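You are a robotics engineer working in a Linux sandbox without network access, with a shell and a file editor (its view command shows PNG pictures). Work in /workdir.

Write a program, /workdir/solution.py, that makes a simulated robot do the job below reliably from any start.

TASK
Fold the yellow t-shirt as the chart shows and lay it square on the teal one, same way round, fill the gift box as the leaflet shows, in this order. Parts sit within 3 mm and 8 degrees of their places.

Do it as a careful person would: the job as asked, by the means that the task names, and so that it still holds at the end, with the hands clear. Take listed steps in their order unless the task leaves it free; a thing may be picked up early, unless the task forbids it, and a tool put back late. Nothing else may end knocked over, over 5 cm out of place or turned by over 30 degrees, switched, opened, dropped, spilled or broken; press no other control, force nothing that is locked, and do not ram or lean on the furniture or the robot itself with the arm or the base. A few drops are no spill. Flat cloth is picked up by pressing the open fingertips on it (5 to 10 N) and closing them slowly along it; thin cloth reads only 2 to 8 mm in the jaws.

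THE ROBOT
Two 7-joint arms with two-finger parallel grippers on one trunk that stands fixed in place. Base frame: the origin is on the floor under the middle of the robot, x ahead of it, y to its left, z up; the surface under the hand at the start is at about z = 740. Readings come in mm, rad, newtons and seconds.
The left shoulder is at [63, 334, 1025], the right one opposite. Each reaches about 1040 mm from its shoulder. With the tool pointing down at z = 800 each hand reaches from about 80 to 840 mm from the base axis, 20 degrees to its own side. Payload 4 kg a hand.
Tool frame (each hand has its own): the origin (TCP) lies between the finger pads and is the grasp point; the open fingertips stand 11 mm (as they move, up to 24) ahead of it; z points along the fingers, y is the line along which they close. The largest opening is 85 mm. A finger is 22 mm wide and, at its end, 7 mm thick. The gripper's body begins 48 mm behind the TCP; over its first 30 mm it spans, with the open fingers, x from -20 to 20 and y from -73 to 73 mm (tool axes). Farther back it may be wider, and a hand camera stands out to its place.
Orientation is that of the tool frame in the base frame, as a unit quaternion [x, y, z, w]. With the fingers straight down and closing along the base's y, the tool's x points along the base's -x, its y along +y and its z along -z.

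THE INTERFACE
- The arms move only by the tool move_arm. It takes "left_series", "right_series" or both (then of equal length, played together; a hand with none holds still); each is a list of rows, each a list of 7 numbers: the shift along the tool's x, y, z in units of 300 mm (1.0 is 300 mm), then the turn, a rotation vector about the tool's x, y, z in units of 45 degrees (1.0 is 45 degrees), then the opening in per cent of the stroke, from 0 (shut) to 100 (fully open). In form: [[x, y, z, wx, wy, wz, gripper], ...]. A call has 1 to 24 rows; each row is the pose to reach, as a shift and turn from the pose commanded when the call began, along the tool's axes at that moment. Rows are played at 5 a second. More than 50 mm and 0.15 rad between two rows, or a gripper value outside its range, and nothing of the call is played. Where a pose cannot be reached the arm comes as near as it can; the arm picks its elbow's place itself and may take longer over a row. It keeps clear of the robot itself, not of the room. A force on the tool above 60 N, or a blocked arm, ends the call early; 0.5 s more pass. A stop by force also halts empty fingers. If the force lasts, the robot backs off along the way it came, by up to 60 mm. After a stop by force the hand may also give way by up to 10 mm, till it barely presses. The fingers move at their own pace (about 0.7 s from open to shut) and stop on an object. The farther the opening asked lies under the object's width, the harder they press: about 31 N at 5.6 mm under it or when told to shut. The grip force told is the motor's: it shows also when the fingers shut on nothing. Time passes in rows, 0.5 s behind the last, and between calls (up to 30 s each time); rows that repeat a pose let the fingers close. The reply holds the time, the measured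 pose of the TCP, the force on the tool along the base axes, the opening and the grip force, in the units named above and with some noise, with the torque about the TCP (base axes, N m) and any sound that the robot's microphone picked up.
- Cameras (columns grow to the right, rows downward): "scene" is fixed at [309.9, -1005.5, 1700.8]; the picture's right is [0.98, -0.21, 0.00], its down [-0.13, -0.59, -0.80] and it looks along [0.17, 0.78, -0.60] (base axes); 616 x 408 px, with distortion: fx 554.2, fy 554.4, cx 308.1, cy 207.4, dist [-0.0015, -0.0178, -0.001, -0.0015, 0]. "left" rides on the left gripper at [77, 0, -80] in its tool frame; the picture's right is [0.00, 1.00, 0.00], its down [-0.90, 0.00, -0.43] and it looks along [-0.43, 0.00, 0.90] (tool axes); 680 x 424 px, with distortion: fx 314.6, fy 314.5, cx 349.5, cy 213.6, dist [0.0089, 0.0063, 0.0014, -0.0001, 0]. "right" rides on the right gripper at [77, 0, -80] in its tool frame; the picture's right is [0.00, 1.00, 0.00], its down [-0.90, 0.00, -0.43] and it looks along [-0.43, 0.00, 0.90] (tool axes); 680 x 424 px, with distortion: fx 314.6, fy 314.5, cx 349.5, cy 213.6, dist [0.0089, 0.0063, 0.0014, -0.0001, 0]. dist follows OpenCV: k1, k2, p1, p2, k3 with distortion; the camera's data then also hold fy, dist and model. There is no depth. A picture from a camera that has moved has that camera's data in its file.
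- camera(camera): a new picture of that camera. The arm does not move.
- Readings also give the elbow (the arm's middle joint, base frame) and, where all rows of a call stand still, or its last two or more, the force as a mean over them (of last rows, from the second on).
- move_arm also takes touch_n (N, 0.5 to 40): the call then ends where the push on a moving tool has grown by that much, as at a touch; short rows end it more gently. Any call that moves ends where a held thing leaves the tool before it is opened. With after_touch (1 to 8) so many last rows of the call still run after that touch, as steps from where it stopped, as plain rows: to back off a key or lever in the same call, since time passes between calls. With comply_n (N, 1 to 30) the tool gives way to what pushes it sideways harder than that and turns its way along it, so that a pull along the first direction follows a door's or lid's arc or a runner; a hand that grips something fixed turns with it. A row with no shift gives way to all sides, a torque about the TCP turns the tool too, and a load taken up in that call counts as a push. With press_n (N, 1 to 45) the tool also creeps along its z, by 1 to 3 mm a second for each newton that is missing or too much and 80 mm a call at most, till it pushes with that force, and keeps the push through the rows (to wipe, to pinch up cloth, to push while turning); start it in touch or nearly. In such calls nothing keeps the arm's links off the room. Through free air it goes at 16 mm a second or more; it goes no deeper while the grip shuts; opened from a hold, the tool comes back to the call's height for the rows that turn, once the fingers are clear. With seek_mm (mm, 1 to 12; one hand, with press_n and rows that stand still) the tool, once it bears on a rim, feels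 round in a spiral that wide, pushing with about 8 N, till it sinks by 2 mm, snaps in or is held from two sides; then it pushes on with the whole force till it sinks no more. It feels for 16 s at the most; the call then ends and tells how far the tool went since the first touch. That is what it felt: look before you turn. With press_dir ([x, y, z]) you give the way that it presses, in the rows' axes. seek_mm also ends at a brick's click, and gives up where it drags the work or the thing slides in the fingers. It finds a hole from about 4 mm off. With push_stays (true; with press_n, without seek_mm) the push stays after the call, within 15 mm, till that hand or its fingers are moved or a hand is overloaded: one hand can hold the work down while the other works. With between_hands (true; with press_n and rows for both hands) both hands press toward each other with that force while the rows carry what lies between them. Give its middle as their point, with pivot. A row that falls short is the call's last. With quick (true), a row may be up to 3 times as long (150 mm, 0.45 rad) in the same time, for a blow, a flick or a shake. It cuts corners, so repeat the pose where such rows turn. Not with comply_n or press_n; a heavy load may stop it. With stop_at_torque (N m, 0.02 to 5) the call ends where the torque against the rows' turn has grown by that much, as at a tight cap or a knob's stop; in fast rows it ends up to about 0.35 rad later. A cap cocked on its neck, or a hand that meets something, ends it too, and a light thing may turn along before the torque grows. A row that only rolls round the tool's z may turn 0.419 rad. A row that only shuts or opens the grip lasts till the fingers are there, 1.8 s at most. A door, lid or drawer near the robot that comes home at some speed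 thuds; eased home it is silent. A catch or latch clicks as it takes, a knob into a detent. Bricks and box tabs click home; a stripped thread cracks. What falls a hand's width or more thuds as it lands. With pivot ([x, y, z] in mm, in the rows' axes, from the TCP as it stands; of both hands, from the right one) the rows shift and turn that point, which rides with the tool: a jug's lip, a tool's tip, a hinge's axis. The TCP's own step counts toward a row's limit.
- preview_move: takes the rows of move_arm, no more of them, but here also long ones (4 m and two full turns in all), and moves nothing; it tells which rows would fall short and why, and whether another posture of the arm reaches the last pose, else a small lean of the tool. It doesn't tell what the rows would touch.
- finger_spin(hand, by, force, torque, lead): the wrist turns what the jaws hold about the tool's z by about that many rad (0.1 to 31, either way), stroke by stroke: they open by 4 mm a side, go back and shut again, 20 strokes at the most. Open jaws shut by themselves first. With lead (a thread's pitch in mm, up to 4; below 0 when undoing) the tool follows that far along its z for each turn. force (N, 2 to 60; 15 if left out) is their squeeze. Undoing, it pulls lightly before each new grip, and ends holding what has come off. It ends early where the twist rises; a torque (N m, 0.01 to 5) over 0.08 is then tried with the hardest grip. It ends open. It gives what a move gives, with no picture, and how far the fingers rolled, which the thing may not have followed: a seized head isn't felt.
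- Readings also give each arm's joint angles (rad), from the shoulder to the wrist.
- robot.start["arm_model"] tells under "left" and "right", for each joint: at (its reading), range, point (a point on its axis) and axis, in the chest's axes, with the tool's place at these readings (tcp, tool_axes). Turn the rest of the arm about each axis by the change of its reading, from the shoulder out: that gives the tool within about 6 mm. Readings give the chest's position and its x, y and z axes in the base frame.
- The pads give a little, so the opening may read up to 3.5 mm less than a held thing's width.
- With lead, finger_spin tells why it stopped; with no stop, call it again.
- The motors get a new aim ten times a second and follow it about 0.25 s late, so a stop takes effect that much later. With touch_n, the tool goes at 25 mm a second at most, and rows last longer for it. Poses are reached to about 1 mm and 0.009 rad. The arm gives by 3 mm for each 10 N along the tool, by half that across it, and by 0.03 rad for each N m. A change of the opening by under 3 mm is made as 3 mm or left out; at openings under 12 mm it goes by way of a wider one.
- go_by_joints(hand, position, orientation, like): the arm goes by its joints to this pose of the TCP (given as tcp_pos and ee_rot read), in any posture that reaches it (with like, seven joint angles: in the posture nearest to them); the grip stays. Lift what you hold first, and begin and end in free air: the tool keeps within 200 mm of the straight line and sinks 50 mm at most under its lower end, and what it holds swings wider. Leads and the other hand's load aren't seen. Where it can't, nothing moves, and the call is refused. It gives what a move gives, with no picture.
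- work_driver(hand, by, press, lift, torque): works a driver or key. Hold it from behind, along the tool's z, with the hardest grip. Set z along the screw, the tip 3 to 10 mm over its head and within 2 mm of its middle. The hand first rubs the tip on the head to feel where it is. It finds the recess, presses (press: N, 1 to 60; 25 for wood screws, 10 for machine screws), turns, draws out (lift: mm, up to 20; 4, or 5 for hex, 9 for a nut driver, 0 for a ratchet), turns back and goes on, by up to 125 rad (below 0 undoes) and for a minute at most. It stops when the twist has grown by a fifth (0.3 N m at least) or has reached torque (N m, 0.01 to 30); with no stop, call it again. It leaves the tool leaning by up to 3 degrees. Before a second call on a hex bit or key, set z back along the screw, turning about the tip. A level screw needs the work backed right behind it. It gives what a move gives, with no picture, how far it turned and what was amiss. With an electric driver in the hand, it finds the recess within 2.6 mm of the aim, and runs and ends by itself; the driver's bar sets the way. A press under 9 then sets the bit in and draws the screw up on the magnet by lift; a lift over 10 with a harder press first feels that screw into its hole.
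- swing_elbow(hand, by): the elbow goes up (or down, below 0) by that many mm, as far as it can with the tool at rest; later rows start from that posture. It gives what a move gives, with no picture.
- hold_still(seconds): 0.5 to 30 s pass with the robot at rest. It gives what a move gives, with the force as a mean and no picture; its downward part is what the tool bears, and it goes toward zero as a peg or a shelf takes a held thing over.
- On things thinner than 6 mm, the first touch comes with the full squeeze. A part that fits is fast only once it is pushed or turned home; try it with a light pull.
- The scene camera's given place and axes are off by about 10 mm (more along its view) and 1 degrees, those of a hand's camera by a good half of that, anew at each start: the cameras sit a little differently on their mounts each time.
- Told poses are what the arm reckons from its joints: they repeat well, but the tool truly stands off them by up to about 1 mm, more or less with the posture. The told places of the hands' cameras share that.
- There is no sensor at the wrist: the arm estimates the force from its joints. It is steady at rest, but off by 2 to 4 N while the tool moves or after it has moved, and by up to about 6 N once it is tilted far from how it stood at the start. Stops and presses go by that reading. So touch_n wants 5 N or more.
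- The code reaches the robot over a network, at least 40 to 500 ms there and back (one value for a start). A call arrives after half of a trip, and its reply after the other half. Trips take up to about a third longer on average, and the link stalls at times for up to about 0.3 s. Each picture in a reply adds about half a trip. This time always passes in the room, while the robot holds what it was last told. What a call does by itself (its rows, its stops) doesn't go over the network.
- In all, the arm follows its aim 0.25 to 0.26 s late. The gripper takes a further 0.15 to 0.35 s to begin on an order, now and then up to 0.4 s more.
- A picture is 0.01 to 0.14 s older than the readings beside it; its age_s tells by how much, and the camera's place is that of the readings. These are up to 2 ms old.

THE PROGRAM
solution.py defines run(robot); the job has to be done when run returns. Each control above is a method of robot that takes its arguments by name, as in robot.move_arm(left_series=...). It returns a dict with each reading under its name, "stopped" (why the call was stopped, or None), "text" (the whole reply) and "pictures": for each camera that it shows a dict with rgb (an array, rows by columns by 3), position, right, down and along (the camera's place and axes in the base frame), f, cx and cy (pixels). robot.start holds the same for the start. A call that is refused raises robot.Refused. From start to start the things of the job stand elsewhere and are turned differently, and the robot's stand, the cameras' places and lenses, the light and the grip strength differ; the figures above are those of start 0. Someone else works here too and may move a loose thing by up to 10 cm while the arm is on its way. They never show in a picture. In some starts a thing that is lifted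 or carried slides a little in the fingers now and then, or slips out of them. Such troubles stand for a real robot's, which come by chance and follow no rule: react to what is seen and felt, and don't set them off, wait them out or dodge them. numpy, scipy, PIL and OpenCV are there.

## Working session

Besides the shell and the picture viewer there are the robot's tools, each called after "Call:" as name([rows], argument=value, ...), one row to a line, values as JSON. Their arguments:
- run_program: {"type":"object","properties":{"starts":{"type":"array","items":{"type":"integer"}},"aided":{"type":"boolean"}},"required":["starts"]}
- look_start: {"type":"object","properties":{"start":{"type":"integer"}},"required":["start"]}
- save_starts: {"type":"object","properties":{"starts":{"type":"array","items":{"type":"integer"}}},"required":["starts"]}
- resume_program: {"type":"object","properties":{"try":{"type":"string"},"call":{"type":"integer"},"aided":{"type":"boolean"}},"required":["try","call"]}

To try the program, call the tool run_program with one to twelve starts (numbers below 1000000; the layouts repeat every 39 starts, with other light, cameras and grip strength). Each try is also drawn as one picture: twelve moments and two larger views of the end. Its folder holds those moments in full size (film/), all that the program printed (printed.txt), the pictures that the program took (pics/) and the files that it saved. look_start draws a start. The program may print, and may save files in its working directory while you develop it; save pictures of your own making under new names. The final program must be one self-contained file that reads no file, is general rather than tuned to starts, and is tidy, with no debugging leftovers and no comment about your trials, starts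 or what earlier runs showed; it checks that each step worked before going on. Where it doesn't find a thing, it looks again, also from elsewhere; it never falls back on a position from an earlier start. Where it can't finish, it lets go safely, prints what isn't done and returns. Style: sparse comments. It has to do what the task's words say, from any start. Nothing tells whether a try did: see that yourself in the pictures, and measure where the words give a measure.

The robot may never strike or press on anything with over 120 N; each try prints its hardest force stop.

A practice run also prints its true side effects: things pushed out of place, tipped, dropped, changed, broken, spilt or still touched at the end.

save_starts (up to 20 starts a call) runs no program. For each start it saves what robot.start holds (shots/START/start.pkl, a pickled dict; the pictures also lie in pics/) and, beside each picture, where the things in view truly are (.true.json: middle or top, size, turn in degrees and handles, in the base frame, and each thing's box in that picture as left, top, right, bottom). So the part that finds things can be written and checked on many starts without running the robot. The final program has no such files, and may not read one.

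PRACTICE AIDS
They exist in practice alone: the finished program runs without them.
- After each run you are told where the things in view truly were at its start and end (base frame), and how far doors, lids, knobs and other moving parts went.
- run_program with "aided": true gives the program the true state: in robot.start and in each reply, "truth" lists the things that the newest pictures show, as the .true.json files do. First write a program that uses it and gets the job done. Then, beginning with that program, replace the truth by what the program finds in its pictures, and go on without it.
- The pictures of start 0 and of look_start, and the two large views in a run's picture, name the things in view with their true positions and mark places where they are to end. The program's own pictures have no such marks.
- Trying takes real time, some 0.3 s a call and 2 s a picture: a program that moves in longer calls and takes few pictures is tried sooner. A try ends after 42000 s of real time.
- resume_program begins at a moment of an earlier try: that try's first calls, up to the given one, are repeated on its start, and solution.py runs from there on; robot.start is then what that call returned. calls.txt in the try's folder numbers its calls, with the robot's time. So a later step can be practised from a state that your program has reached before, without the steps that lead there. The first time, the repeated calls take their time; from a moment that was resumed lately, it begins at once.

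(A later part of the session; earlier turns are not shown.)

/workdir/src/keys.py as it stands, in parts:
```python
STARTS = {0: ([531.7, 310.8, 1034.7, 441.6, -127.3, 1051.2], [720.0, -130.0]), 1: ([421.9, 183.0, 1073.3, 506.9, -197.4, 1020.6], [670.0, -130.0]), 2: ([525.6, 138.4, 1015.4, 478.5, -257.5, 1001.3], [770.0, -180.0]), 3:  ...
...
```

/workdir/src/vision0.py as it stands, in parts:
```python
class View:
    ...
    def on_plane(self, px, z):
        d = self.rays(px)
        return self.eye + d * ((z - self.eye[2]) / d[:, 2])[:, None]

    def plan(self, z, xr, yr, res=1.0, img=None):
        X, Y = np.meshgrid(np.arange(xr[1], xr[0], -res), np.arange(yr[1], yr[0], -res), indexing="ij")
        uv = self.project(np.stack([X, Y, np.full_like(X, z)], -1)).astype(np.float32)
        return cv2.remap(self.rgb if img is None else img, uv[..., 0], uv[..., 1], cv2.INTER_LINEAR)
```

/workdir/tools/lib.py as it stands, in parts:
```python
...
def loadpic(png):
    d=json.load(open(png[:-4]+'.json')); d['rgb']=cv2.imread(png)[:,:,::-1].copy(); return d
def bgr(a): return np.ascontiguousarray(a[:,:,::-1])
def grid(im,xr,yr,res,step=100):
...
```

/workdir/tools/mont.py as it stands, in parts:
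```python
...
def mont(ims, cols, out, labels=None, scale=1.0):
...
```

```bash
cd /workdir; cat src/exp7.py; cat src/kin.py; for d in runs/011*; do echo == $d; cat $d/log.txt | cut -c1-220 | tail -40; ls $d/pics | tr '\n' ' '; done
```

```text
def squeeze(A, hs):
    for k in range(4):
        for h in hs: rep(A, 'squeeze', h)
        weak = [h for h in hs if A.last[h + '_grasp_force'] < 12]
        if not weak:
            return
        A.play({h: [(A.pos[h], A.rot[h], g) for g in (4, 0)] for h in weak})

def run(robot):
    A = Arms(robot)
    H, a = heap_frame(robot)
    n = which(robot); bx, by = STARTS[n][1]
    k = [12, 25, 31, 26].index(n)
    yc = by + 470; front = bx - 470
    p = H((532, 404))
    A.ready('left', [*p, 950], down(-10 + a))
    A.ready('right', [520, -200, 1050], down(0))
    A.go(right=([540, yc-420, 1030], down(90, 100, 90)), left=([*p, 800], None, 40))
    A.go(left=([*p, 766.5], None, 40), step=20); rep(A, 'down')
    q, r = A.pos['left'], A.rot['left']
    A.play({'left': [(q, r, g) for g in [[0], [30, 20, 0], [0], [28, 15, 0]][k]]}); rep(A, 'shut')
    A.go(left=(q + vec(0, 0, 6), None))
    squeeze(A, ['left'])
    A.go(left=([*p, 1000], None)); rep(A, 'up')
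    yaw = [-75, 20][k % 2]
    A.go(left=([540, yc-40, 1380], down(yaw, 45, yaw*0.25)), hold=8); rep(A, 'lift')
    A.look('right')
    c = np.array(A.truth['own_corners'][2])
    g = c + vec(0, 5 if k % 2 else 12, 20)
    A.go(right=(g - vec(0, 100, -15), down(90, 80, 90), 70)); A.look('right')
    c = np.array(A.truth['own_corners'][2])
    g = c + vec(0, 5 if k % 2 else 12, 20)
    A.go(right=(g, None), step=35, hold=1); A.look('right')
    A.go(right=(None, None, 0)); squeeze(A, ['right'])
    xs = front + 520
    A.go(left=([600, yc + 130, 1280], down(-90, 30, -20)), right=([600, yc - 150, 1080], down(90, 50, 70)))
    half = 200
    def two(x, z, half, yl=-90, yr=90, **kw):
        pl, pr = [x, yc + half, z], [x, yc - half, z]
        A.go(left=(pl, easy('left', pl, yl)), right=(pr, easy('right', pr, yr)), **kw)
    two(xs, 1100, half, hold=2); rep(A, 'spread'); rep(A, 'spread', 'right')
    A.look('scene')
    two(xs - 30, 1020, half, step=35)
    two(xs - 300, 830, half, step=40)
    two(front + 120, 790, half, step=40); rep(A, 'laid')
    A.go(left=(None, None, 50), right=(None, None, 50))
    A.go(left=(A.pos['left'] + vec(0, 20, 120), None), right=(A.pos['right'] + vec(0, -20, 120), None))
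    A.go(left=([front+260, yc, 1120], down(0, 25, 0), 100), right=([480, yc-350, 1000], down(30))); rep(A, 'look')
    A.look('left')
    c = np.array(A.truth['own_corners'])
    cs = sorted(c[:2], key=lambda p: -p[1])
    u = (cs[0] - cs[1]); u[2] = 0; u /= np.linalg.norm(u); v = vec(-u[1], u[0], 0)
    pl, pr = cs[0] - u * 14 + v * 10, cs[1] + u * 14 + v * 10
    ll, bl = lean_for('left', [*pl[:2], 766]); lr, br = lean_for('right', [*pr[:2], 766])
    def at(p, lean, b, dz):
        s, c = math.sin(math.radians(lean)), math.cos(math.radians(lean))
        off = 24 * s - (8 * c if lean > 5 else 0)
        return vec(p[0] - off * math.cos(math.radians(b)), p[1] - off * math.sin(math.radians(b)), 742 + 24 * c + 8 * abs(s) + dz), down(b, lean, b)
    log('leans', ll, bl, lr, br)
    A.go(left=(*at(pl, ll, bl, 40), 40), right=(*at(pr, lr, br, 40), 40))
    A.go(left=at(pl, ll, bl, 0), right=at(pr, lr, br, 0), step=20); rep(A, 'down'); rep(A, 'down', 'right')
    A.go(left=(None, None, 0), right=(None, None, 0))
    A.go(left=(A.pos['left'] + vec(0, 0, 6), None), right=(A.pos['right'] + vec(0, 0, 6), None)); squeeze(A, HANDS)
    A.look('left'); A.look('right')
    half = 122
    two(front + 300, 1000, half, -20, 40)
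    two(max(front + 60, 330), 1200, half, -20, 40, hold=3); rep(A, 'hang'); rep(A, 'hang', 'right')
    A.look('scene')
    two(max(front + 100, 370), 1090, half, -20, 40, step=35)
    two(front + 420, 830, half, -10, 35, step=40)
    two(front + 500, 785, half, -10, 35, step=40); rep(A, 'laid')
    A.go(left=(None, None, 50), right=(None, None, 50))
    A.go(left=(A.pos['left'] + vec(0, 20, 120), None), right=(A.pos['right'] + vec(0, -20, 120), None))
    A.go(left=([front+270, yc, 1150], down(0, 25, 0), 100), right=([480, yc-400, 1000], down(30))); rep(A, 'look')
    A.look('left')


class Chain:
    """Kinematics of one arm, from the model that the robot tells."""

    def __init__(self, start, hand):
        m = start["arm_model"][hand]
        axes = np.array(start["chest axes"], float).T
        origin = np.array(start["chest position"], float)
        self.zero = np.array(m["at"], float)
        self.lo, self.hi = np.array(m["range"], float).T
        self.point = np.array(m["point"], float) @ axes.T + origin
        self.axis = np.array(m["axis"], float) @ axes.T
        self.axis /= np.linalg.norm(self.axis, axis=1, keepdims=True)
        self.tip = axes @ np.array(m["tcp"], float) + origin
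        self.tool = axes @ np.array(m["tool_axes"], float).T

    def forward(self, q):
        R, t = np.eye(3), np.zeros(3)
        points, axes = np.empty((7, 3)), np.empty((7, 3))
        for i in range(7):
            points[i], axes[i] = R @ self.point[i] + t, R @ self.axis[i]
            S = cv2.Rodrigues(self.axis[i] * (q[i] - self.zero[i]))[0]
            t = t + R @ (self.point[i] - S @ self.point[i])
            R = R @ S
        return R @ self.tip + t, R @ self.tool, points, axes

    def solve(self, pos, rot, q, margin=0.05, rounds=40):
        """Joint angles near q for this pose, and what is left of the error (mm, with 300 mm a radian)."""
        q, goal = np.array(q, float), rot.as_matrix()
        lo, hi = self.lo + margin, self.hi - margin
        lo[3] = 0.25
        for _ in range(rounds):
            p, R, points, axes = self.forward(q)
            e = np.r_[pos - p, 300 * cv2.Rodrigues(goal @ R.T)[0].ravel()]
            left = np.linalg.norm(e)
            if left < 0.5:
                break
            J = np.r_[np.cross(axes, p - points).T, 300 * axes.T]
            e *= min(1, 80 / left)
            for _ in range(3):
                dq = J.T @ np.linalg.solve(J @ J.T + 100 * np.eye(6), e)
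                stuck = ((q <= lo) & (dq < 0)) | ((q >= hi) & (dq > 0))
                if not stuck.any():
                    break
                J[:, stuck] = 0
            q = np.clip(q + dq, lo, hi)
        return q, left
== runs/011_start12
down real 21 sim 22.9  [516.4 130.7 766.9] [-1.9 -1.2  1.1] 33.9 0.1 [[570, 83, 750], [597, 90, 741], [630, 37, 741], [527, 146, 740], [641, 136, 743]] 0.23
shut real 115 sim 28.8  [516.2 130.7 768.3] [-1.9 -0.8  4. ] 5.9 16.0 [[570, 83, 750], [596, 90, 741], [630, 37, 741], [524, 132, 740], [640, 136, 743]] 0.22
squeeze real 133 sim 30.0  [516.2 130.9 772.6] [-1.3  0.6 -2.6] 5.9 16.2 [[570, 83, 750], [596, 90, 741], [630, 37, 741], [524, 131, 741], [640, 136, 743]] 0.22
up real 170 sim 32.9  [515.8 130.5 999.2] [-2.  -1.4 -1.7] 5.9 15.9 [[550, 97, 744], [594, 100, 741], [630, 37, 741], [525, 129, 964], [574, 144, 756]] 0.18
lift real 232 sim 38.3  [ 539.8   50.2 1379.8] [-0.9 -1.5 -6.1] 4.7 35.7 [[538, -1, 1091], [622, 9, 940], [555, 37, 936], [562, 38, 1354], [541, -36, 1138]] 0.11
squeeze real 390 sim 50.5  [557.   51.  955.9] [-0.9 -3.2  0.9] 2.7 14.3 [[540, 1, 1091], [621, 10, 939], [553, 30, 936], [562, 38, 1354], [541, -34, 1137]] 0.11
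spread real 463 sim 55.1  [ 720.   290.  1099.5] [-0.9 -0.7 -1.5] 4.7 36.1 [[806, 231, 799], [720, -51, 787], [711, -134, 1112], [728, 284, 1064], [680, 58, 972]] 0.23
spread real 463 sim 55.1  [ 719.7 -109.6 1099.8] [-0.9 -2.7  0.1] 2.7 14.0 [[806, 231, 799], [720, -51, 787], [711, -134, 1112], [728, 284, 1064], [680, 58, 972]] 0.23
laid real 572 sim 61.9  [319.8 290.1 790.3] [-0.3  0.  -0.6] 4.3 35.8 [[605, 278, 742], [624, -43, 751], [316, -133, 807], [319, 284, 752], [342, 45, 742]] 0.69
look real 606 sim 68.9  [ 460.1   89.9 1119.7] [-0.9 -0.6 -1.9] 85.0 0.1 [[604, 278, 742], [624, -43, 751], [282, -127, 741], [324, 289, 741], [342, 45, 742]] 0.73
leans 0 -7.09690818614596 0 28.501262513122967
down real 612 sim 74.6  [594.8 262.9 766.8] [-0.7 -1.5 -2.1] 33.9 0.0 [[604, 278, 742], [623, -43, 742], [282, -127, 741], [324, 289, 741], [342, 45, 742]] 0.73
down real 612 sim 74.6  [613.4 -29.5 766.6] [ 0.1 -2.4  1.7] 33.9 0.0 [[604, 278, 742], [623, -43, 742], [282, -127, 741], [324, 289, 741], [342, 45, 742]] 0.73
squeeze real 697 sim 83.1  [595.  263.  771.5] [-2.7 -2.9 -2.3] 2.0 35.4 [[603, 262, 746], [616, -28, 747], [286, -130, 741], [326, 290, 741], [342, 45, 742]] 0.72
squeeze real 697 sim 83.1  [613.4 -29.3 771.6] [-1.1 -1.2  1.5] 3.1 35.7 [[603, 262, 746], [616, -28, 747], [286, -130, 741], [326, 290, 741], [342, 45, 742]] 0.72
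hang real 753 sim 89.5  [ 330.1  212.8 1199.4] [-1.7 -1.5 -1.5] 2.0 36.1 [[338, 210, 1174], [333, -31, 1175], [356, -69, 850], [347, 279, 847], [307, 69, 777]] 0.2
hang real 753 sim 89.5  [ 330.2  -32.5 1200. ] [-0.3 -2.6 -0.6] 3.1 35.6 [[338, 210, 1174], [333, -31, 1175], [356, -69, 850], [347, 279, 847], [307, 69, 777]] 0.2
laid real 809 sim 97.3  [700.  212.2 784.5] [-1.3 -1.2 -5.4] 2.0 35.6 [[708, 211, 759], [703, -31, 761], [407, -63, 741], [382, 273, 741], [328, 64, 742]] 0.82
look real 826 sim 105.0  [ 470.3   90.4 1149.2] [-0.9 -1.1 -0.9] 85.0 0.1 [[705, 222, 750], [712, -55, 742], [407, -63, 741], [382, 273, 741], [328, 64, 742]] 0.83
000_left.json 000_left.png 000_right.json 000_right.png 000_scene.json 000_scene.png 014_right.json 014_right.png 016_right.json 016_right.png 019_right.json 019_right.png 024_scene.json 024_scene.png 033_left.json 033_left.png 040_left.json 040_left.png 041_right.json 041_right.png 045_scene.json 045_scene.png 054_left.json 054_left.png == runs/011_start25
down real 18 sim 20.1  [658.8 339.5 766.8] [0.2 0.4 1.3] 34.6 0.4 [[690, 275, 750], [717, 272, 741], [727, 209, 741], [675, 349, 741], [775, 296, 743]] 0.22
shut real 109 sim 27.6  [658.  339.5 767.8] [0.6 0.9 1.9] 6.8 10.2 [[689, 275, 750], [716, 272, 741], [727, 209, 741], [665, 338, 740], [774, 297, 743]] 0.22
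squeeze real 121 sim 28.6  [657.6 339.8 772.5] [ 0.6  0.4 -2.2] 6.8 10.4 [[689, 275, 751], [716, 272, 741], [727, 209, 741], [665, 337, 741], [774, 297, 743]] 0.22
squeeze real 137 sim 29.9  [657.6 339.8 772.6] [ 0.5  0.3 -2.3] 5.7 30.2 [[689, 275, 751], [716, 272, 741], [727, 209, 741], [665, 336, 741], [773, 297, 743]] 0.22
up real 170 sim 32.6  [657.3 339.4 999.8] [-1.7  0.2 -1.9] 5.7 30.1 [[680, 306, 742], [718, 281, 741], [727, 209, 741], [664, 335, 968], [715, 328, 757]] 0.17
lift real 227 sim 36.9  [ 540.5  199.8 1379. ] [-0.6 -0.9 -1.6] 5.3 29.6 [[625, 214, 1093], [568, 253, 938], [577, 192, 947], [569, 202, 1358], [650, 163, 1152]] 0.13
squeeze real 367 sim 47.5  [580.4 202.1 968.1] [ 0.6 -1.1  1. ] 2.7 10.1 [[620, 215, 1094], [565, 267, 940], [584, 210, 942], [569, 203, 1359], [651, 173, 1151]] 0.12
squeeze real 391 sim 49.0  [580.4 202.1 968.1] [ 0.6 -1.1  1.1] 2.3 38.1 [[620, 215, 1094], [565, 267, 939], [584, 210, 943], [569, 203, 1359], [651, 175, 1151]] 0.12
spread real 480 sim 55.6  [ 770.3  439.8 1100. ] [-1.   1.  -0.6] 5.3 28.2 [[785, 404, 790], [780, 106, 788], [780, 21, 1085], [783, 433, 1066], [820, 191, 1025]] 0.19
spread real 480 sim 55.6  [ 769.9   40.7 1099.8] [0.8 1.8 1.4] 2.3 38.0 [[785, 404, 790], [780, 106, 788], [780, 21, 1085], [783, 433, 1066], [820, 191, 1025]] 0.19
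laid real 571 sim 61.8  [370.6 439.7 790.9] [ 0.1 -1.4 -0.5] 4.9 27.7 [[655, 411, 742], [660, 94, 745], [372, 16, 778], [373, 432, 754], [451, 196, 760]] 0.65
look real 594 sim 68.6  [ 510.2  239.4 1120. ] [-1.8 -0.8 -0.9] 85.1 0.1 [[655, 411, 742], [660, 94, 745], [372, 13, 760], [375, 430, 743], [460, 197, 758]] 0.67
leans 0 6.516082320457467 6 36.58941264357698
down real 601 sim 72.5  [644.8 396.6 766. ] [-1.7 -0.6  0.2] 34.6 0.1 [[655, 411, 742], [660, 94, 741], [372, 13, 760], [375, 430, 743], [460, 197, 758]] 0.67
down real 601 sim 72.5  [654.1 111.6 767.1] [ 0.5 -0.4  1. ] 34.6 0.0 [[655, 411, 742], [660, 94, 741], [372, 13, 760], [375, 430, 743], [460, 197, 758]] 0.67
squeeze real 627 sim 75.5  [645.5 396.4 771.5] [-1.6 -1.8 -0.4] 3.0 37.6 [[657, 398, 747], [649, 106, 746], [375, 12, 759], [378, 427, 743], [466, 195, 757]] 0.65
squeeze real 627 sim 75.5  [654.4 111.2 772.8] [-0.9  2.  -0.4] 2.7 37.7 [[657, 398, 747], [649, 106, 746], [375, 12, 759], [378, 427, 743], [466, 195, 757]] 0.65
hang real 676 sim 80.7  [ 329.5  362.2 1199.3] [-0.6 -0.9 -1. ] 3.0 38.0 [[341, 358, 1174], [324, 113, 1173], [342, 84, 851], [308, 420, 844], [324, 233, 776]] 0.15
hang real 676 sim 80.7  [ 329.6  117.5 1199.8] [ 0.   0.2 -0.9] 2.7 37.4 [[341, 358, 1174], [324, 113, 1173], [342, 84, 851], [308, 420, 844], [324, 233, 776]] 0.15
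laid real 739 sim 87.5  [749.4 361.8 785. ] [-0.7 -0.4 -1.7] 3.0 37.2 [[761, 360, 761], [750, 118, 758], [460, 59, 741], [411, 447, 762], [339, 225, 742]] 0.91
look real 757 sim 94.4  [ 519.8  240.1 1149.9] [-1.4  0.3 -1.4] 84.7 0.0 [[758, 399, 742], [762, 97, 745], [460, 59, 741], [410, 447, 761], [339, 224, 742]] 0.94
000_left.json 000_left.png 000_right.json 000_right.png 000_scene.json 000_scene.png 015_right.json 015_right.png 017_right.json 017_right.png 019_right.json 019_right.png 026_scene.json 026_scene.png 035_left.json 035_left.png 041_left.json 041_left.png 042_right.json 042_right.png 046_scene.json 046_scene.png 055_left.json 055_left.png == runs/011_start26
down real 21 sim 21.7  [505.3 297.3 767.3] [-1.1  0.7  3.1] 33.5 0.1 [[558, 247, 750], [584, 254, 741], [615, 199, 741], [518, 312, 740], [631, 297, 743]] 0.23
shut real 55 sim 24.0  [506.6 297.1 768.8] [ 0.3 -0.4  5.8] 6.5 12.2 [[557, 247, 750], [584, 254, 741], [615, 199, 741], [517, 302, 740], [630, 297, 743]] 0.22
squeeze real 71 sim 25.0  [505.6 297.8 772.7] [ 0.5 -0.1  0. ] 5.9 11.4 [[557, 247, 750], [584, 254, 741], [615, 199, 741], [515, 302, 741], [630, 297, 743]] 0.22
squeeze real 86 sim 26.1  [505.9 297.7 772.8] [ 0.5 -0.2  0. ] 5.9 11.8 [[557, 247, 751], [584, 254, 741], [615, 199, 741], [515, 302, 741], [630, 297, 743]] 0.22
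squeeze real 98 sim 27.3  [505.9 297.7 772.8] [ 0.6 -0.2  0. ] 5.9 11.3 [[557, 247, 751], [584, 254, 741], [615, 199, 741], [515, 302, 741], [630, 297, 743]] 0.22
squeeze real 111 sim 28.4  [505.9 297.7 772.8] [ 0.5 -0.1  0.1] 5.9 11.6 [[557, 247, 750], [584, 254, 741], [615, 199, 741], [515, 302, 741], [630, 297, 743]] 0.22
up real 154 sim 32.2  [505.8 298.  999.3] [ 0.3 -1.5  0.9] 5.9 11.6 [[538, 270, 742], [581, 262, 742], [615, 198, 741], [514, 300, 962], [565, 307, 754]] 0.17
lift real 208 sim 37.1  [ 539.8  249.6 1380.1] [-0.6 -0.2  0.7] 5.1 18.9 [[598, 236, 1084], [602, 293, 934], [554, 221, 936], [561, 255, 1357], [647, 252, 1139]] 0.12
squeeze real 291 sim 44.6  [556.1 223.8 955.7] [-2.8  2.8 -2.5] 2.4 19.4 [[595, 234, 1083], [599, 302, 934], [560, 220, 930], [561, 255, 1357], [643, 251, 1138]] 0.11
spread real 381 sim 50.7  [ 719.8  489.8 1100. ] [-0.1 -0.5  0.1] 4.9 19.7 [[725, 456, 783], [727, 154, 780], [726, 65, 1094], [726, 490, 1064], [769, 244, 1014]] 0.18
spread real 381 sim 50.7  [ 720.    90.3 1099.5] [0.3 0.5 1.1] 2.4 19.8 [[725, 456, 783], [727, 154, 780], [726, 65, 1094], [726, 490, 1064], [769, 244, 1014]] 0.18
laid real 465 sim 56.7  [319.5 489.7 790.8] [-0.1 -0.7  0.4] 4.3 19.1 [[610, 465, 742], [621, 151, 746], [326, 66, 789], [321, 488, 752], [408, 251, 764]] 0.68
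look real 490 sim 63.4  [ 460.6  289.6 1119.7] [-0.4 -0.8  1.3] 85.3 0.1 [[610, 465, 742], [621, 151, 746], [320, 58, 759], [322, 486, 742], [410, 251, 760]] 0.71
leans 0 12.584173064938645 6 41.939849902775514
down real 499 sim 67.5  [600.8 451.  765.8] [ 0.1 -0.7  2.1] 34.0 0.0 [[610, 465, 742], [622, 152, 742], [320, 58, 759], [322, 486, 742], [410, 251, 760]] 0.71
down real 499 sim 67.5  [615.  168.4 766.4] [ 1.6  0.  -0.1] 34.3 0.0 [[610, 465, 742], [622, 152, 742], [320, 58, 759], [322, 486, 742], [410, 251, 760]] 0.71
squeeze real 575 sim 74.1  [600.4 450.9 771.2] [ 0.7 -1.2  0.8] 4.1 4.8 [[611, 454, 750], [610, 162, 746], [324, 58, 759], [324, 486, 742], [414, 251, 760]] 0.69
squeeze real 575 sim 74.1  [614.7 168.  772.1] [ 0.6  1.3 -0.4] 4.1 4.1 [[611, 454, 750], [610, 162, 746], [324, 58, 759], [324, 486, 742], [414, 251, 760]] 0.69
squeeze real 630 sim 80.1  [600.5 450.7 771.5] [ 0.5 -1.2  0.9] 3.2 19.6 [[611, 454, 751], [610, 162, 746], [324, 58, 759], [324, 486, 742], [414, 251, 760]] 0.69
squeeze real 630 sim 80.1  [614.8 168.2 772.2] [ 0.5  1.3 -0.3] 4.1 3.8 [[611, 454, 751], [610, 162, 746], [324, 58, 759], [324, 486, 742], [414, 251, 760]] 0.69
squeeze real 686 sim 86.0  [600.5 450.7 771.5] [ 0.6 -1.3  0.9] 3.2 19.8 [[611, 454, 751], [610, 162, 746], [324, 58, 759], [324, 486, 742], [414, 251, 760]] 0.69
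squeeze real 686 sim 86.0  [614.8 168.2 772.2] [ 0.5  1.3 -0.3] 4.1 3.9 [[611, 454, 751], [610, 162, 746], [324, 58, 759], [324, 486, 742], [414, 251, 760]] 0.69
squeeze real 744 sim 92.0  [600.5 450.7 771.5] [ 0.6 -1.4  0.9] 3.2 19.2 [[611, 454, 751], [610, 162, 746], [324, 58, 759], [324, 486, 742], [414, 251, 760]] 0.69
squeeze real 744 sim 92.0  [614.8 168.2 772.2] [ 0.5  1.3 -0.2] 4.1 4.3 [[611, 454, 751], [610, 162, 746], [324, 58, 759], [324, 486, 742], [414, 251, 760]] 0.69
hang real 808 sim 100.0  [ 329.8  412.5 1199.7] [ 1.1 -0.5 -0.4] 3.2 20.3 [[341, 409, 1179], [325, 164, 1173], [317, 105, 846], [240, 429, 858], [288, 310, 779]] 0.19
hang real 808 sim 100.0  [ 329.7  167.9 1199.6] [1.2 0.5 0.4] 3.2 20.4 [[341, 409, 1179], [325, 164, 1173], [317, 105, 846], [240, 429, 858], [288, 310, 779]] 0.19
laid real 868 sim 107.8  [699.6 411.7 784.6] [-0.4 -0.2  0.3] 3.2 20.0 [[711, 410, 764], [700, 167, 758], [423, 101, 741], [353, 425, 762], [302, 295, 743]] 0.85
look real 884 sim 114.0  [ 470.2  290.1 1149.2] [-0.8 -0.7  0.6] 85.3 0.1 [[711, 431, 744], [712, 140, 744], [423, 101, 741], [353, 425, 762], [302, 295, 743]] 0.88
000_left.json 000_left.png 000_right.json 000_right.png 000_scene.json 000_scene.png 018_right.json 018_right.png 020_right.json 020_right.png 022_right.json 022_right.png 028_scene.json 028_scene.png 037_left.json 037_left.png 050_left.json 050_left.png 051_right.json 051_right.png 055_scene.json 055_scene.png 064_left.json 064_left.png == runs/011_start31
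down real 20 sim 21.8  [566.9 392.5 767.5] [ 3.4 -0.8  2.7] 34.5 0.5 [[605, 331, 750], [632, 331, 741], [649, 270, 741], [583, 405, 740], [688, 362, 743]] 0.23
shut real 56 sim 24.3  [567.5 392.9 768.6] [2.7 0.2 4. ] 5.1 32.8 [[605, 332, 751], [632, 331, 741], [649, 270, 741], [575, 392, 740], [687, 362, 743]] 0.22
squeeze real 77 sim 25.3  [566.7 392.6 772.3] [ 2.5 -1.9 -0.4] 4.8 32.8 [[604, 332, 751], [632, 331, 741], [649, 270, 741], [575, 394, 741], [687, 362, 743]] 0.23
up real 112 sim 28.1  [566.3 392.8 999.6] [ 0.9 -1.2  0.3] 4.8 33.4 [[590, 360, 742], [632, 341, 741], [649, 270, 741], [576, 395, 955], [623, 390, 758]] 0.18
lift real 163 sim 32.3  [ 540.2  300.3 1379.6] [ 2.5  0.7 -3.7] 4.8 32.4 [[531, 264, 1089], [591, 253, 939], [549, 300, 938], [566, 291, 1346], [529, 218, 1139]] 0.12
squeeze real 283 sim 41.3  [552.9 305.  958.2] [-2.5  2.4  4.1] 2.4 32.8 [[540, 264, 1087], [611, 266, 934], [553, 302, 939], [566, 291, 1346], [534, 217, 1139]] 0.12
spread real 344 sim 45.7  [ 770.2  539.9 1099.4] [ 1.7 -0.4 -0.5] 4.5 32.6 [[819, 502, 790], [768, 199, 780], [774, 122, 1089], [782, 543, 1056], [737, 306, 977]] 0.22
spread real 344 sim 45.7  [ 769.9  140.2 1100. ] [-1.9  0.6  2. ] 2.4 32.8 [[819, 502, 790], [768, 199, 780], [774, 122, 1089], [782, 543, 1056], [737, 306, 977]] 0.22
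laid real 455 sim 53.5  [370.6 540.2 790.7] [ 2.4  0.8 -0.2] 4.5 32.2 [[656, 530, 742], [681, 205, 743], [370, 120, 787], [380, 534, 747], [423, 305, 742]] 0.71
look real 489 sim 60.9  [ 509.7  340.4 1119.5] [ 1.9  0.8 -3.4] 85.2 0.0 [[656, 530, 742], [681, 205, 743], [356, 112, 751], [384, 545, 741], [423, 305, 742]] 0.74
leans 0 17.514320605873124 22 41.9473128590536
down real 498 sim 66.2  [647.4 515.1 766.8] [ 0.6 -1.3 -1.2] 33.9 0.2 [[656, 530, 742], [681, 205, 741], [356, 112, 751], [384, 545, 741], [423, 305, 742]] 0.74
down real 498 sim 66.2  [669.6 217.7 768.7] [-0.2 -1.   6. ] 34.5 0.3 [[656, 530, 742], [681, 205, 741], [356, 112, 751], [384, 545, 741], [423, 305, 742]] 0.74
squeeze real 580 sim 73.1  [646.7 515.  771.6] [-1.3  1.1 -2.2] 3.3 33.2 [[655, 518, 745], [668, 215, 745], [358, 112, 750], [385, 546, 741], [423, 305, 742]] 0.73
squeeze real 580 sim 73.1  [668.  217.9 774.2] [-2.4  1.4  1.3] 4.5 5.3 [[655, 518, 745], [668, 215, 745], [358, 112, 750], [385, 546, 741], [423, 305, 742]] 0.73
squeeze real 643 sim 79.1  [647.  514.4 772.6] [ 0.1  0.6 -2.6] 3.3 32.9 [[656, 518, 746], [668, 215, 745], [358, 112, 750], [385, 546, 741], [423, 305, 742]] 0.73
squeeze real 643 sim 79.1  [668.2 217.7 773.9] [-2.4  1.4  1.4] 4.5 5.0 [[656, 518, 746], [668, 215, 745], [358, 112, 750], [385, 546, 741], [423, 305, 742]] 0.73
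squeeze real 703 sim 85.1  [647.  514.4 772.6] [ 0.1  0.5 -2.7] 3.3 32.2 [[656, 518, 746], [668, 215, 745], [358, 112, 750], [385, 546, 741], [423, 305, 742]] 0.73
squeeze real 703 sim 85.1  [668.2 217.7 773.9] [-2.4  1.3  1.4] 4.5 4.4 [[656, 518, 746], [668, 215, 745], [358, 112, 750], [385, 546, 741], [423, 305, 742]] 0.73
squeeze real 765 sim 91.2  [647.  514.4 772.6] [ 0.2  0.6 -2.7] 3.3 33.3 [[656, 518, 746], [668, 215, 745], [358, 112, 750], [385, 546, 741], [423, 305, 742]] 0.73
squeeze real 765 sim 91.2  [668.2 217.7 773.9] [-2.4  1.4  1.2] 4.5 4.7 [[656, 518, 746], [668, 215, 745], [358, 112, 750], [385, 546, 741], [423, 305, 742]] 0.73
hang real 894 sim 104.6  [ 330.3  462.  1200.2] [ 2.6  1.2 -1.5] 3.3 32.2 [[340, 459, 1173], [326, 216, 1172], [320, 170, 840], [290, 535, 863], [285, 354, 779]] 0.18
hang real 894 sim 104.6  [ 330.6  218.1 1200. ] [-1.6 -0.5  0.3] 4.5 3.8 [[340, 459, 1173], [326, 216, 1172], [320, 170, 840], [290, 535, 863], [285, 354, 779]] 0.18
laid real 950 sim 111.9  [749.6 462.2 784.8] [ 1.5 -0.4  0. ] 3.3 32.9 [[759, 461, 757], [753, 220, 757], [486, 162, 741], [439, 489, 741], [356, 321, 742]] 0.85
look real 974 sim 120.5  [ 520.7  340.9 1149.5] [ 1.2  0.1 -1.6] 84.9 0.1 [[751, 504, 742], [764, 202, 744], [486, 162, 741], [439, 489, 741], [356, 321, 742]] 0.88
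000_left.json 000_left.png 000_right.json 000_right.png 000_scene.json 000_scene.png 013_right.json 013_right.png 016_right.json 016_right.png 018_right.json 018_right.png 023_scene.json 023_scene.png 032_left.json 032_left.png 047_left.json 047_left.png 048_right.json 048_right.png 052_scene.json 052_scene.png 061_left.json 061_left.png 
```

```bash
cd /workdir; cat tools/mont.py; cat tools/lib.py; python3 tools/mont.py view/a.png 2 1.0 runs/011_start12/pics/054_left.png runs/011_start25/pics/055_left.png runs/011_start26/pics/064_left.png runs/011_start31/pics/061_left.png; python3 tools/mont.py view/b.png 2 1.0 runs/011_start12/pics/033_left.png runs/011_start25/pics/035_left.png runs/011_start26/pics/037_left.png runs/011_start31/pics/032_left.png
```

```text
import sys, cv2, numpy as np
def mont(ims, cols, out, labels=None, scale=1.0):
    ims=[cv2.imread(i) if isinstance(i,str) else i for i in ims]
    if scale!=1: ims=[cv2.resize(i,None,fx=scale,fy=scale,interpolation=cv2.INTER_AREA if scale<1 else cv2.INTER_CUBIC) for i in ims]
    h=max(i.shape[0] for i in ims); w=max(i.shape[1] for i in ims)
    rows=(len(ims)+cols-1)//cols
    M=np.zeros((rows*h,cols*w,3),np.uint8)
    for k,i in enumerate(ims):
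        if i.ndim==2: i=cv2.cvtColor(i,cv2.COLOR_GRAY2BGR)
        r,c=divmod(k,cols); M[r*h:r*h+i.shape[0],c*w:c*w+i.shape[1]]=i
        if labels: 
            cv2.putText(M,str(labels[k]),(c*w+4,r*h+18),0,0.6,(0,0,0),4);cv2.putText(M,str(labels[k]),(c*w+4,r*h+18),0,0.6,(255,255,255),1)
    cv2.imwrite(out,M)
if __name__=='__main__':
    import os
    mont(sys.argv[4:],int(sys.argv[2]),sys.argv[1],[os.path.basename(s) for s in sys.argv[4:]],float(sys.argv[3]))
import sys, json, glob, os, pickle
sys.path.insert(0,'/workdir/tools')
from mont import mont
import cv2, numpy as np
def loadpic(png):
    d=json.load(open(png[:-4]+'.json')); d['rgb']=cv2.imread(png)[:,:,::-1].copy(); return d
def bgr(a): return np.ascontiguousarray(a[:,:,::-1])
def grid(im,xr,yr,res,step=100):
    im=im.copy()
    for x in range(int(np.ceil(xr[0]/step))*step,int(xr[1]),step):
        r=int((xr[1]-x)/res); cv2.line(im,(0,r),(12,r),(255,255,255),1); cv2.putText(im,str(x),(14,r+4),0,0.4,(255,255,255),1)
        for y in range(int(np.ceil(yr[0]/step))*step,int(yr[1]),step):
            c=int((yr[1]-y)/res); cv2.drawMarker(im,(c,r),(255,255,255),cv2.MARKER_CROSS,5,1)
    for y in range(int(np.ceil(yr[0]/step))*step,int(yr[1]),step):
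        c=int((yr[1]-y)/res); cv2.line(im,(c,0),(c,12),(255,255,255),1); cv2.putText(im,str(y),(c-10,24),0,0.4,(255,255,255),1)
    return im
```

View /workdir/view/a.png

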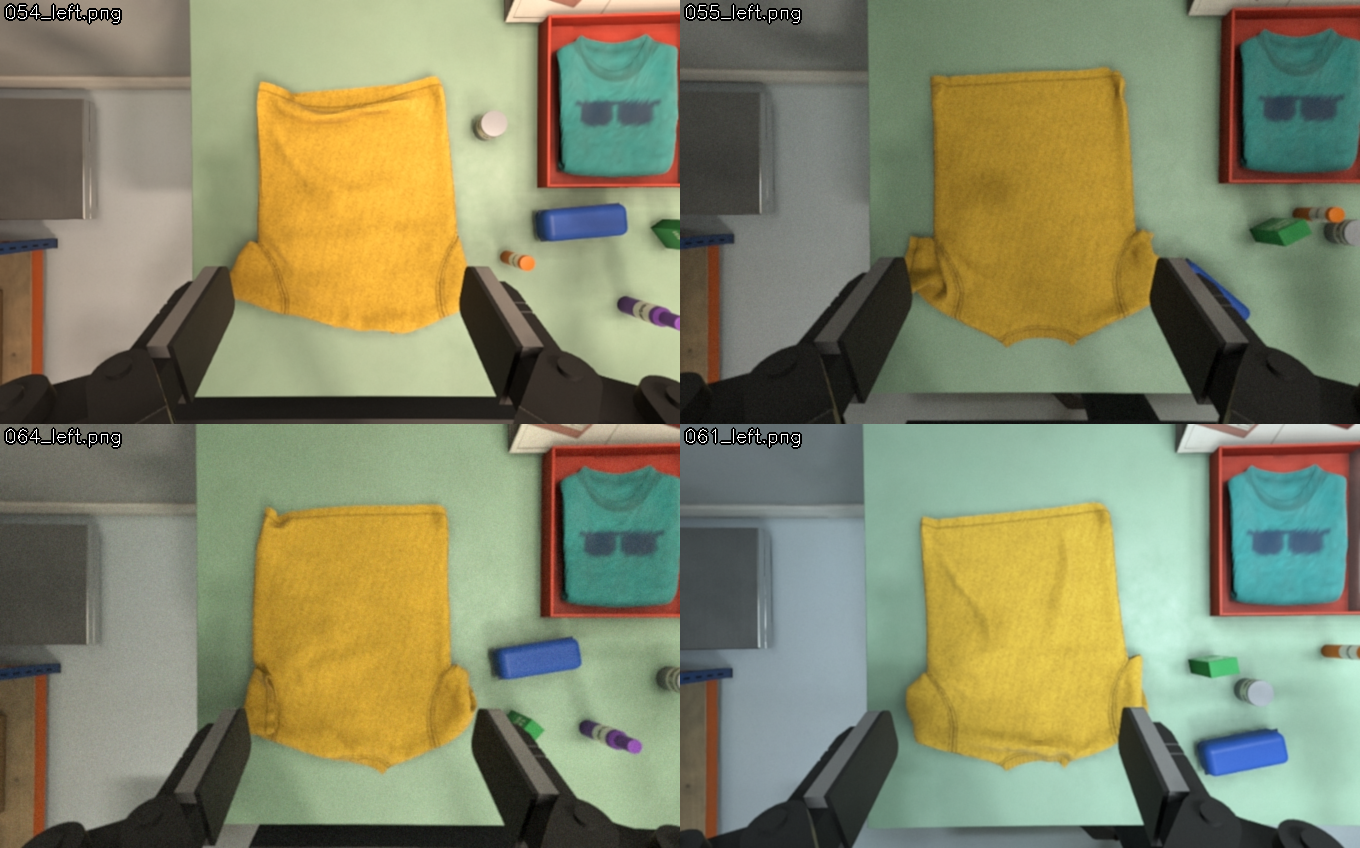

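View /workdir/view/b.png

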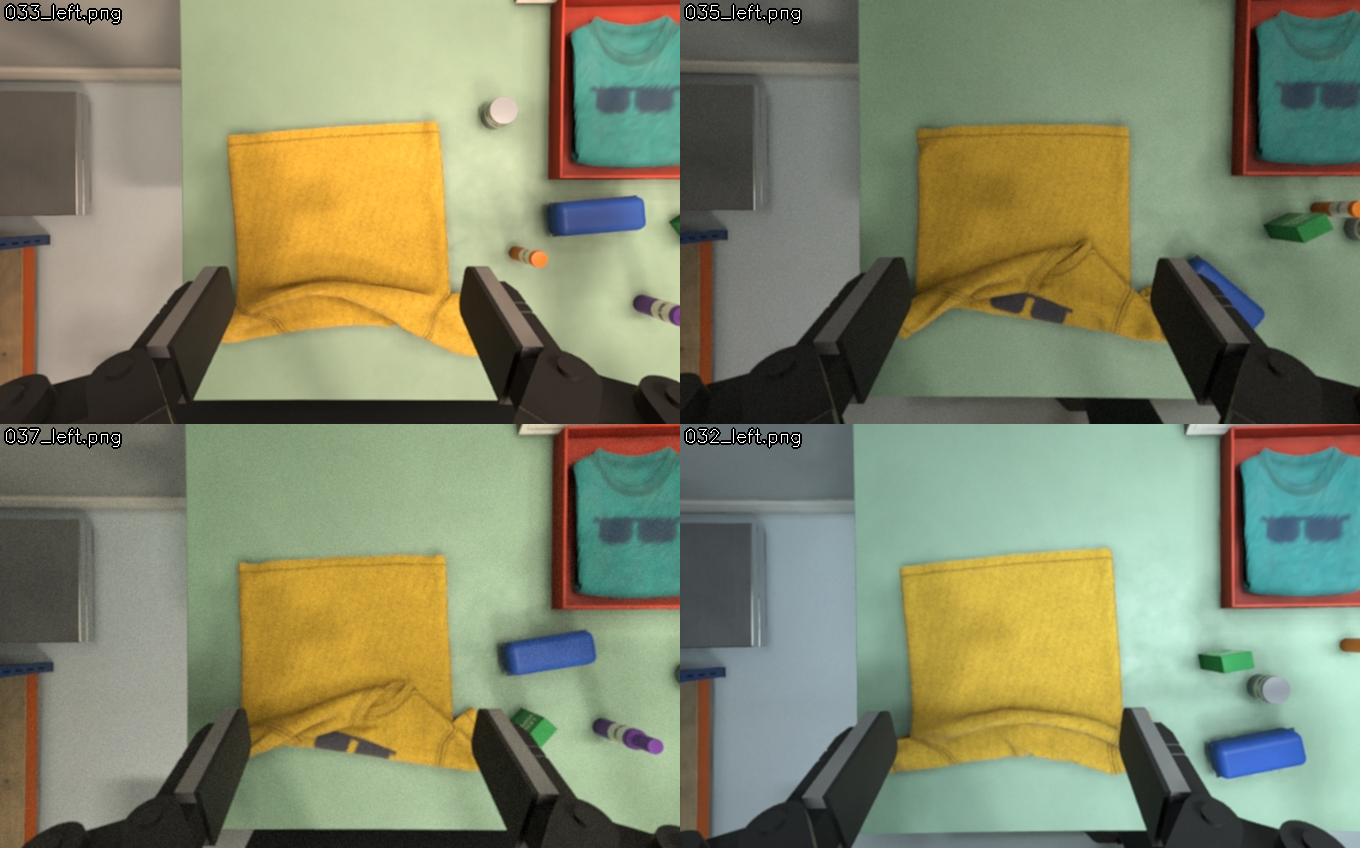

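```bash
cd /workdir; cat > tools/plan.py <<'E'
import sys; sys.path.insert(0,'/workdir/tools')
from lib import *
exec(open('/workdir/src/base.py').read()); exec(open('/workdir/src/vision0.py').read())
def planpic(png, xr, yr, res=1.0, z=743):
    v=View(loadpic(png)); return grid(bgr(v.plan(z,xr,yr,res)),xr,yr,res)
if __name__=='__main__':
    out=sys.argv[1]; cols=int(sys.argv[2]); res=float(sys.argv[3]); half=float(sys.argv[4]); ims=[]
    for f in sys.argv[5:]:
        d=loadpic(f); v=View(d); c=v.on_plane([[d['cx'],d['cy']]],743)[0]
        ims.append(planpic(f,(c[0]-half,c[0]+half),(c[1]-half,c[1]+half),res))
    mont(ims,cols,out,[f.split('/')[-3][4:]+'/'+f.split('/')[-1][:3] for f in sys.argv[5:]])
E
python3 tools/plan.py view/a.png 2 0.9 280 runs/011_start12/pics/054_left.png runs/011_start25/pics/055_left.png runs/011_start26/pics/064_left.png runs/011_start31/pics/061_left.png; cat runs/011_start25/calls.txt | cut -c1-150 | tail -12; cat runs/011_start25/printed.txt | head -30; ls runs/011_start25
```

```text
31 75.7 s camera
32 75.9 s camera
33 78.0 s move_arm
34 80.7 s move_arm
35 80.9 s camera
36 82.4 s move_arm
37 85.4 s move_arm
38 87.5 s move_arm
39 89.8 s move_arm
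40 91.4 s move_arm
41 94.4 s move_arm
42 94.5 s camera
calls.txt
film
film.png
log.txt
pics
printed.txt
solution.py
```

View /workdir/view/a.png

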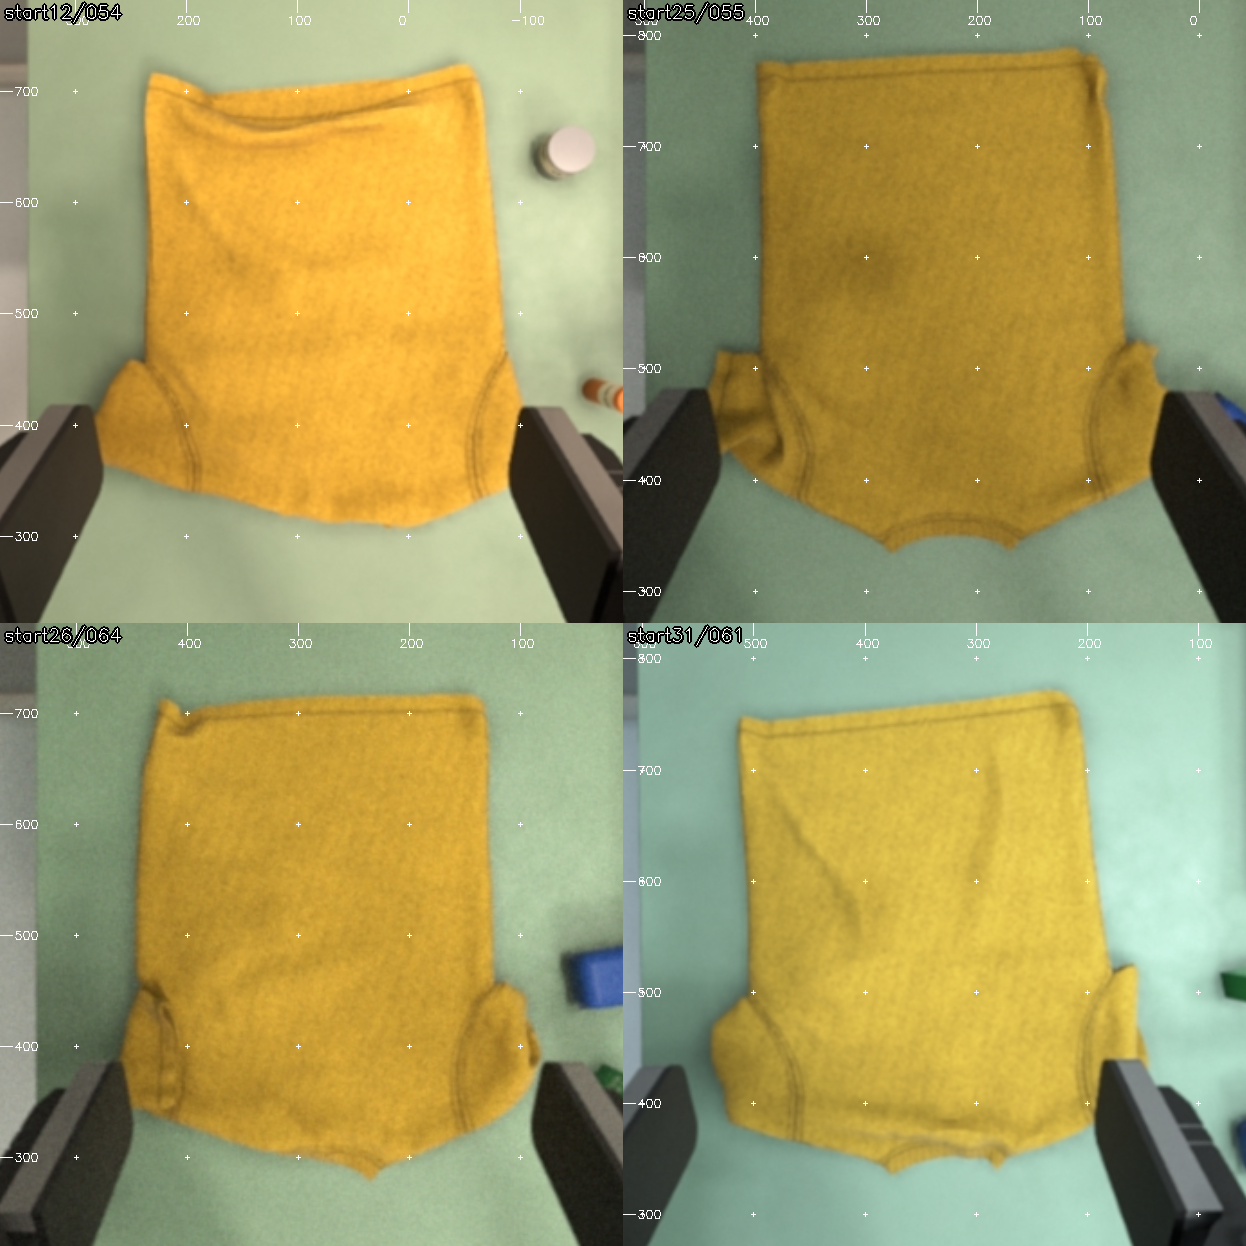

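```bash
cd /workdir; python3 - <<'E'
import json,collections
s=json.load(open('tools/starts.json'))
print(type(s), list(s.items())[0] if isinstance(s,dict) else s[0])
exec(open('src/keys.py').read())
print(sorted(collections.Counter(tuple(v[1]) for v in (STARTS.values() if isinstance(STARTS,dict) else STARTS)).items()))
t=json.load(open('shots/25/pics/'+[f for f in __import__('os').listdir('shots/25/pics') if 'scene.true' in f][0]))
for x in (t if isinstance(t,list) else t.get('things',t)): print(x)
E
tail -8 src/keys.py | cut -c1-200
```

```text
<class 'dict'> ('0', {'key': [531.7, 310.8, 1034.7, 441.6, -127.3, 1051.2], 'box': [720.0, -130.0]})
[((670.0, -380.0), 1), ((670.0, -280.0), 1), ((670.0, -230.0), 1), ((670.0, -180.0), 6), ((670.0, -130.0), 2), ((670.0, -80.0), 4), ((670.0, -30.0), 1), ((720.0, -230.0), 3), ((720.0, -180.0), 2), ((720.0, -130.0), 7), ((720.0, -80.0), 3), ((720.0, -30.0), 1), ((770.0, -280.0), 1), ((770.0, -180.0), 3), ((770, -130), 2), ((770.0, -80.0), 1)]
{'name': 'yellow t-shirt', 'centre': [724.0, 265.0, 761.0], 'corners': [[835.0, 274.0, 744.0], [755.0, 390.0, 755.0], [597.0, 247.0, 747.0], [670.0, 172.0, 754.0]], 'top_z': 808.0, 'own_corners': [[690.0, 274.0, 750.0], [717.0, 272.0, 741.0], [727.0, 209.0, 741.0], [674.0, 349.0, 741.0]], 'lies_open': 0.23, 'neck': [776.0, 296.0, 743.0], 'box': [266, 126, 335, 177]}
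{'name': 'small glasses case', 'centre': [413.0, -37.0, 759.0], 'size': [50.0, 125.0, 38.0], 'yaw': -40.0, 'tilt': 0, 'foot_top_z': [740.0, 778.0], 'box': [200, 247, 225, 273]}
{'name': 'strap tin', 'centre': [513.0, -250.0, 757.0], 'size': [40.0, 40.0, 34.0], 'yaw': -79.0, 'tilt': 0, 'foot_top_z': [740.0, 774.0], 'box': [274, 300, 292, 324]}
{'name': 'lens mist bottle', 'centre': [548.0, -415.0, 783.0], 'size': [28.0, 28.0, 86.0], 'yaw': -48.0, 'tilt': 0, 'foot_top_z': [740.0, 826.0], 'box': [315, 359, 329, 387]}
{'name': 'sun stick', 'centre': [541.0, -192.0, 771.0], 'size': [22.0, 22.0, 62.0], 'yaw': 50.0, 'tilt': 0, 'foot_top_z': [740.0, 802.0], 'box': [282, 273, 293, 295]}
{'name': 'wipes box', 'centre': [515.0, -137.0, 770.0], 'size': [42.0, 24.0, 60.0], 'yaw': 117.0, 'tilt': 0, 'foot_top_z': [740.0, 800.0], 'box': [261, 253, 281, 283]}
{'name': 'blue cloth', 'centre': [666.0, -492.0, 762.0], 'corners': [[778.0, -497.0, 740.0], [594.0, -425.0, 760.0], [596.0, -521.0, 741.0], [750.0, -537.0, 752.0]], 'top_z': 800.0, 'own_corners': [[679.0, -545.0, 740.0], [778.0, -497.0, 740.0], [721.0, -546.0, 771.0], [630.0, -425.0, 740.0]], 'lies_open': 0.2, 'box': [339, 367, 441, 417]}
{'name': 'folded teal t-shirt', 'centre': [717.0, -175.0, 754.0], 'size': [189.0, 229.0, 21.0], 'yaw': -90.0, 'tilt': 0, 'foot_top_z': [744.0, 765.0], 'box': [305, 228, 404, 304]}
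{'name': 'gift box', 'centre': [720.0, -230.0, 754.0], 'size': [332.0, 262.0, 28.0], 'yaw': -90.0, 'tilt': 0, 'foot_top_z': [740.0, 768.0], 'box': [292, 216, 450, 365]}

STARTS = {0: ([531.7, 310.8, 1034.7, 441.6, -127.3, 1051.2], [720.0, -130.0]), 1: ([421.9, 183.0, 1073.3, 506.9, -197.4, 1020.6], [670.0, -130.0]), 2: ([525.6, 138.4, 1015.4, 478.5, -257.5, 1001.3], [

def which(robot):
    k = np.r_[robot.start['left_tcp_pos'], robot.start['right_tcp_pos']]
    return min(STARTS, key=lambda i: np.linalg.norm(k - STARTS[i][0]))
```

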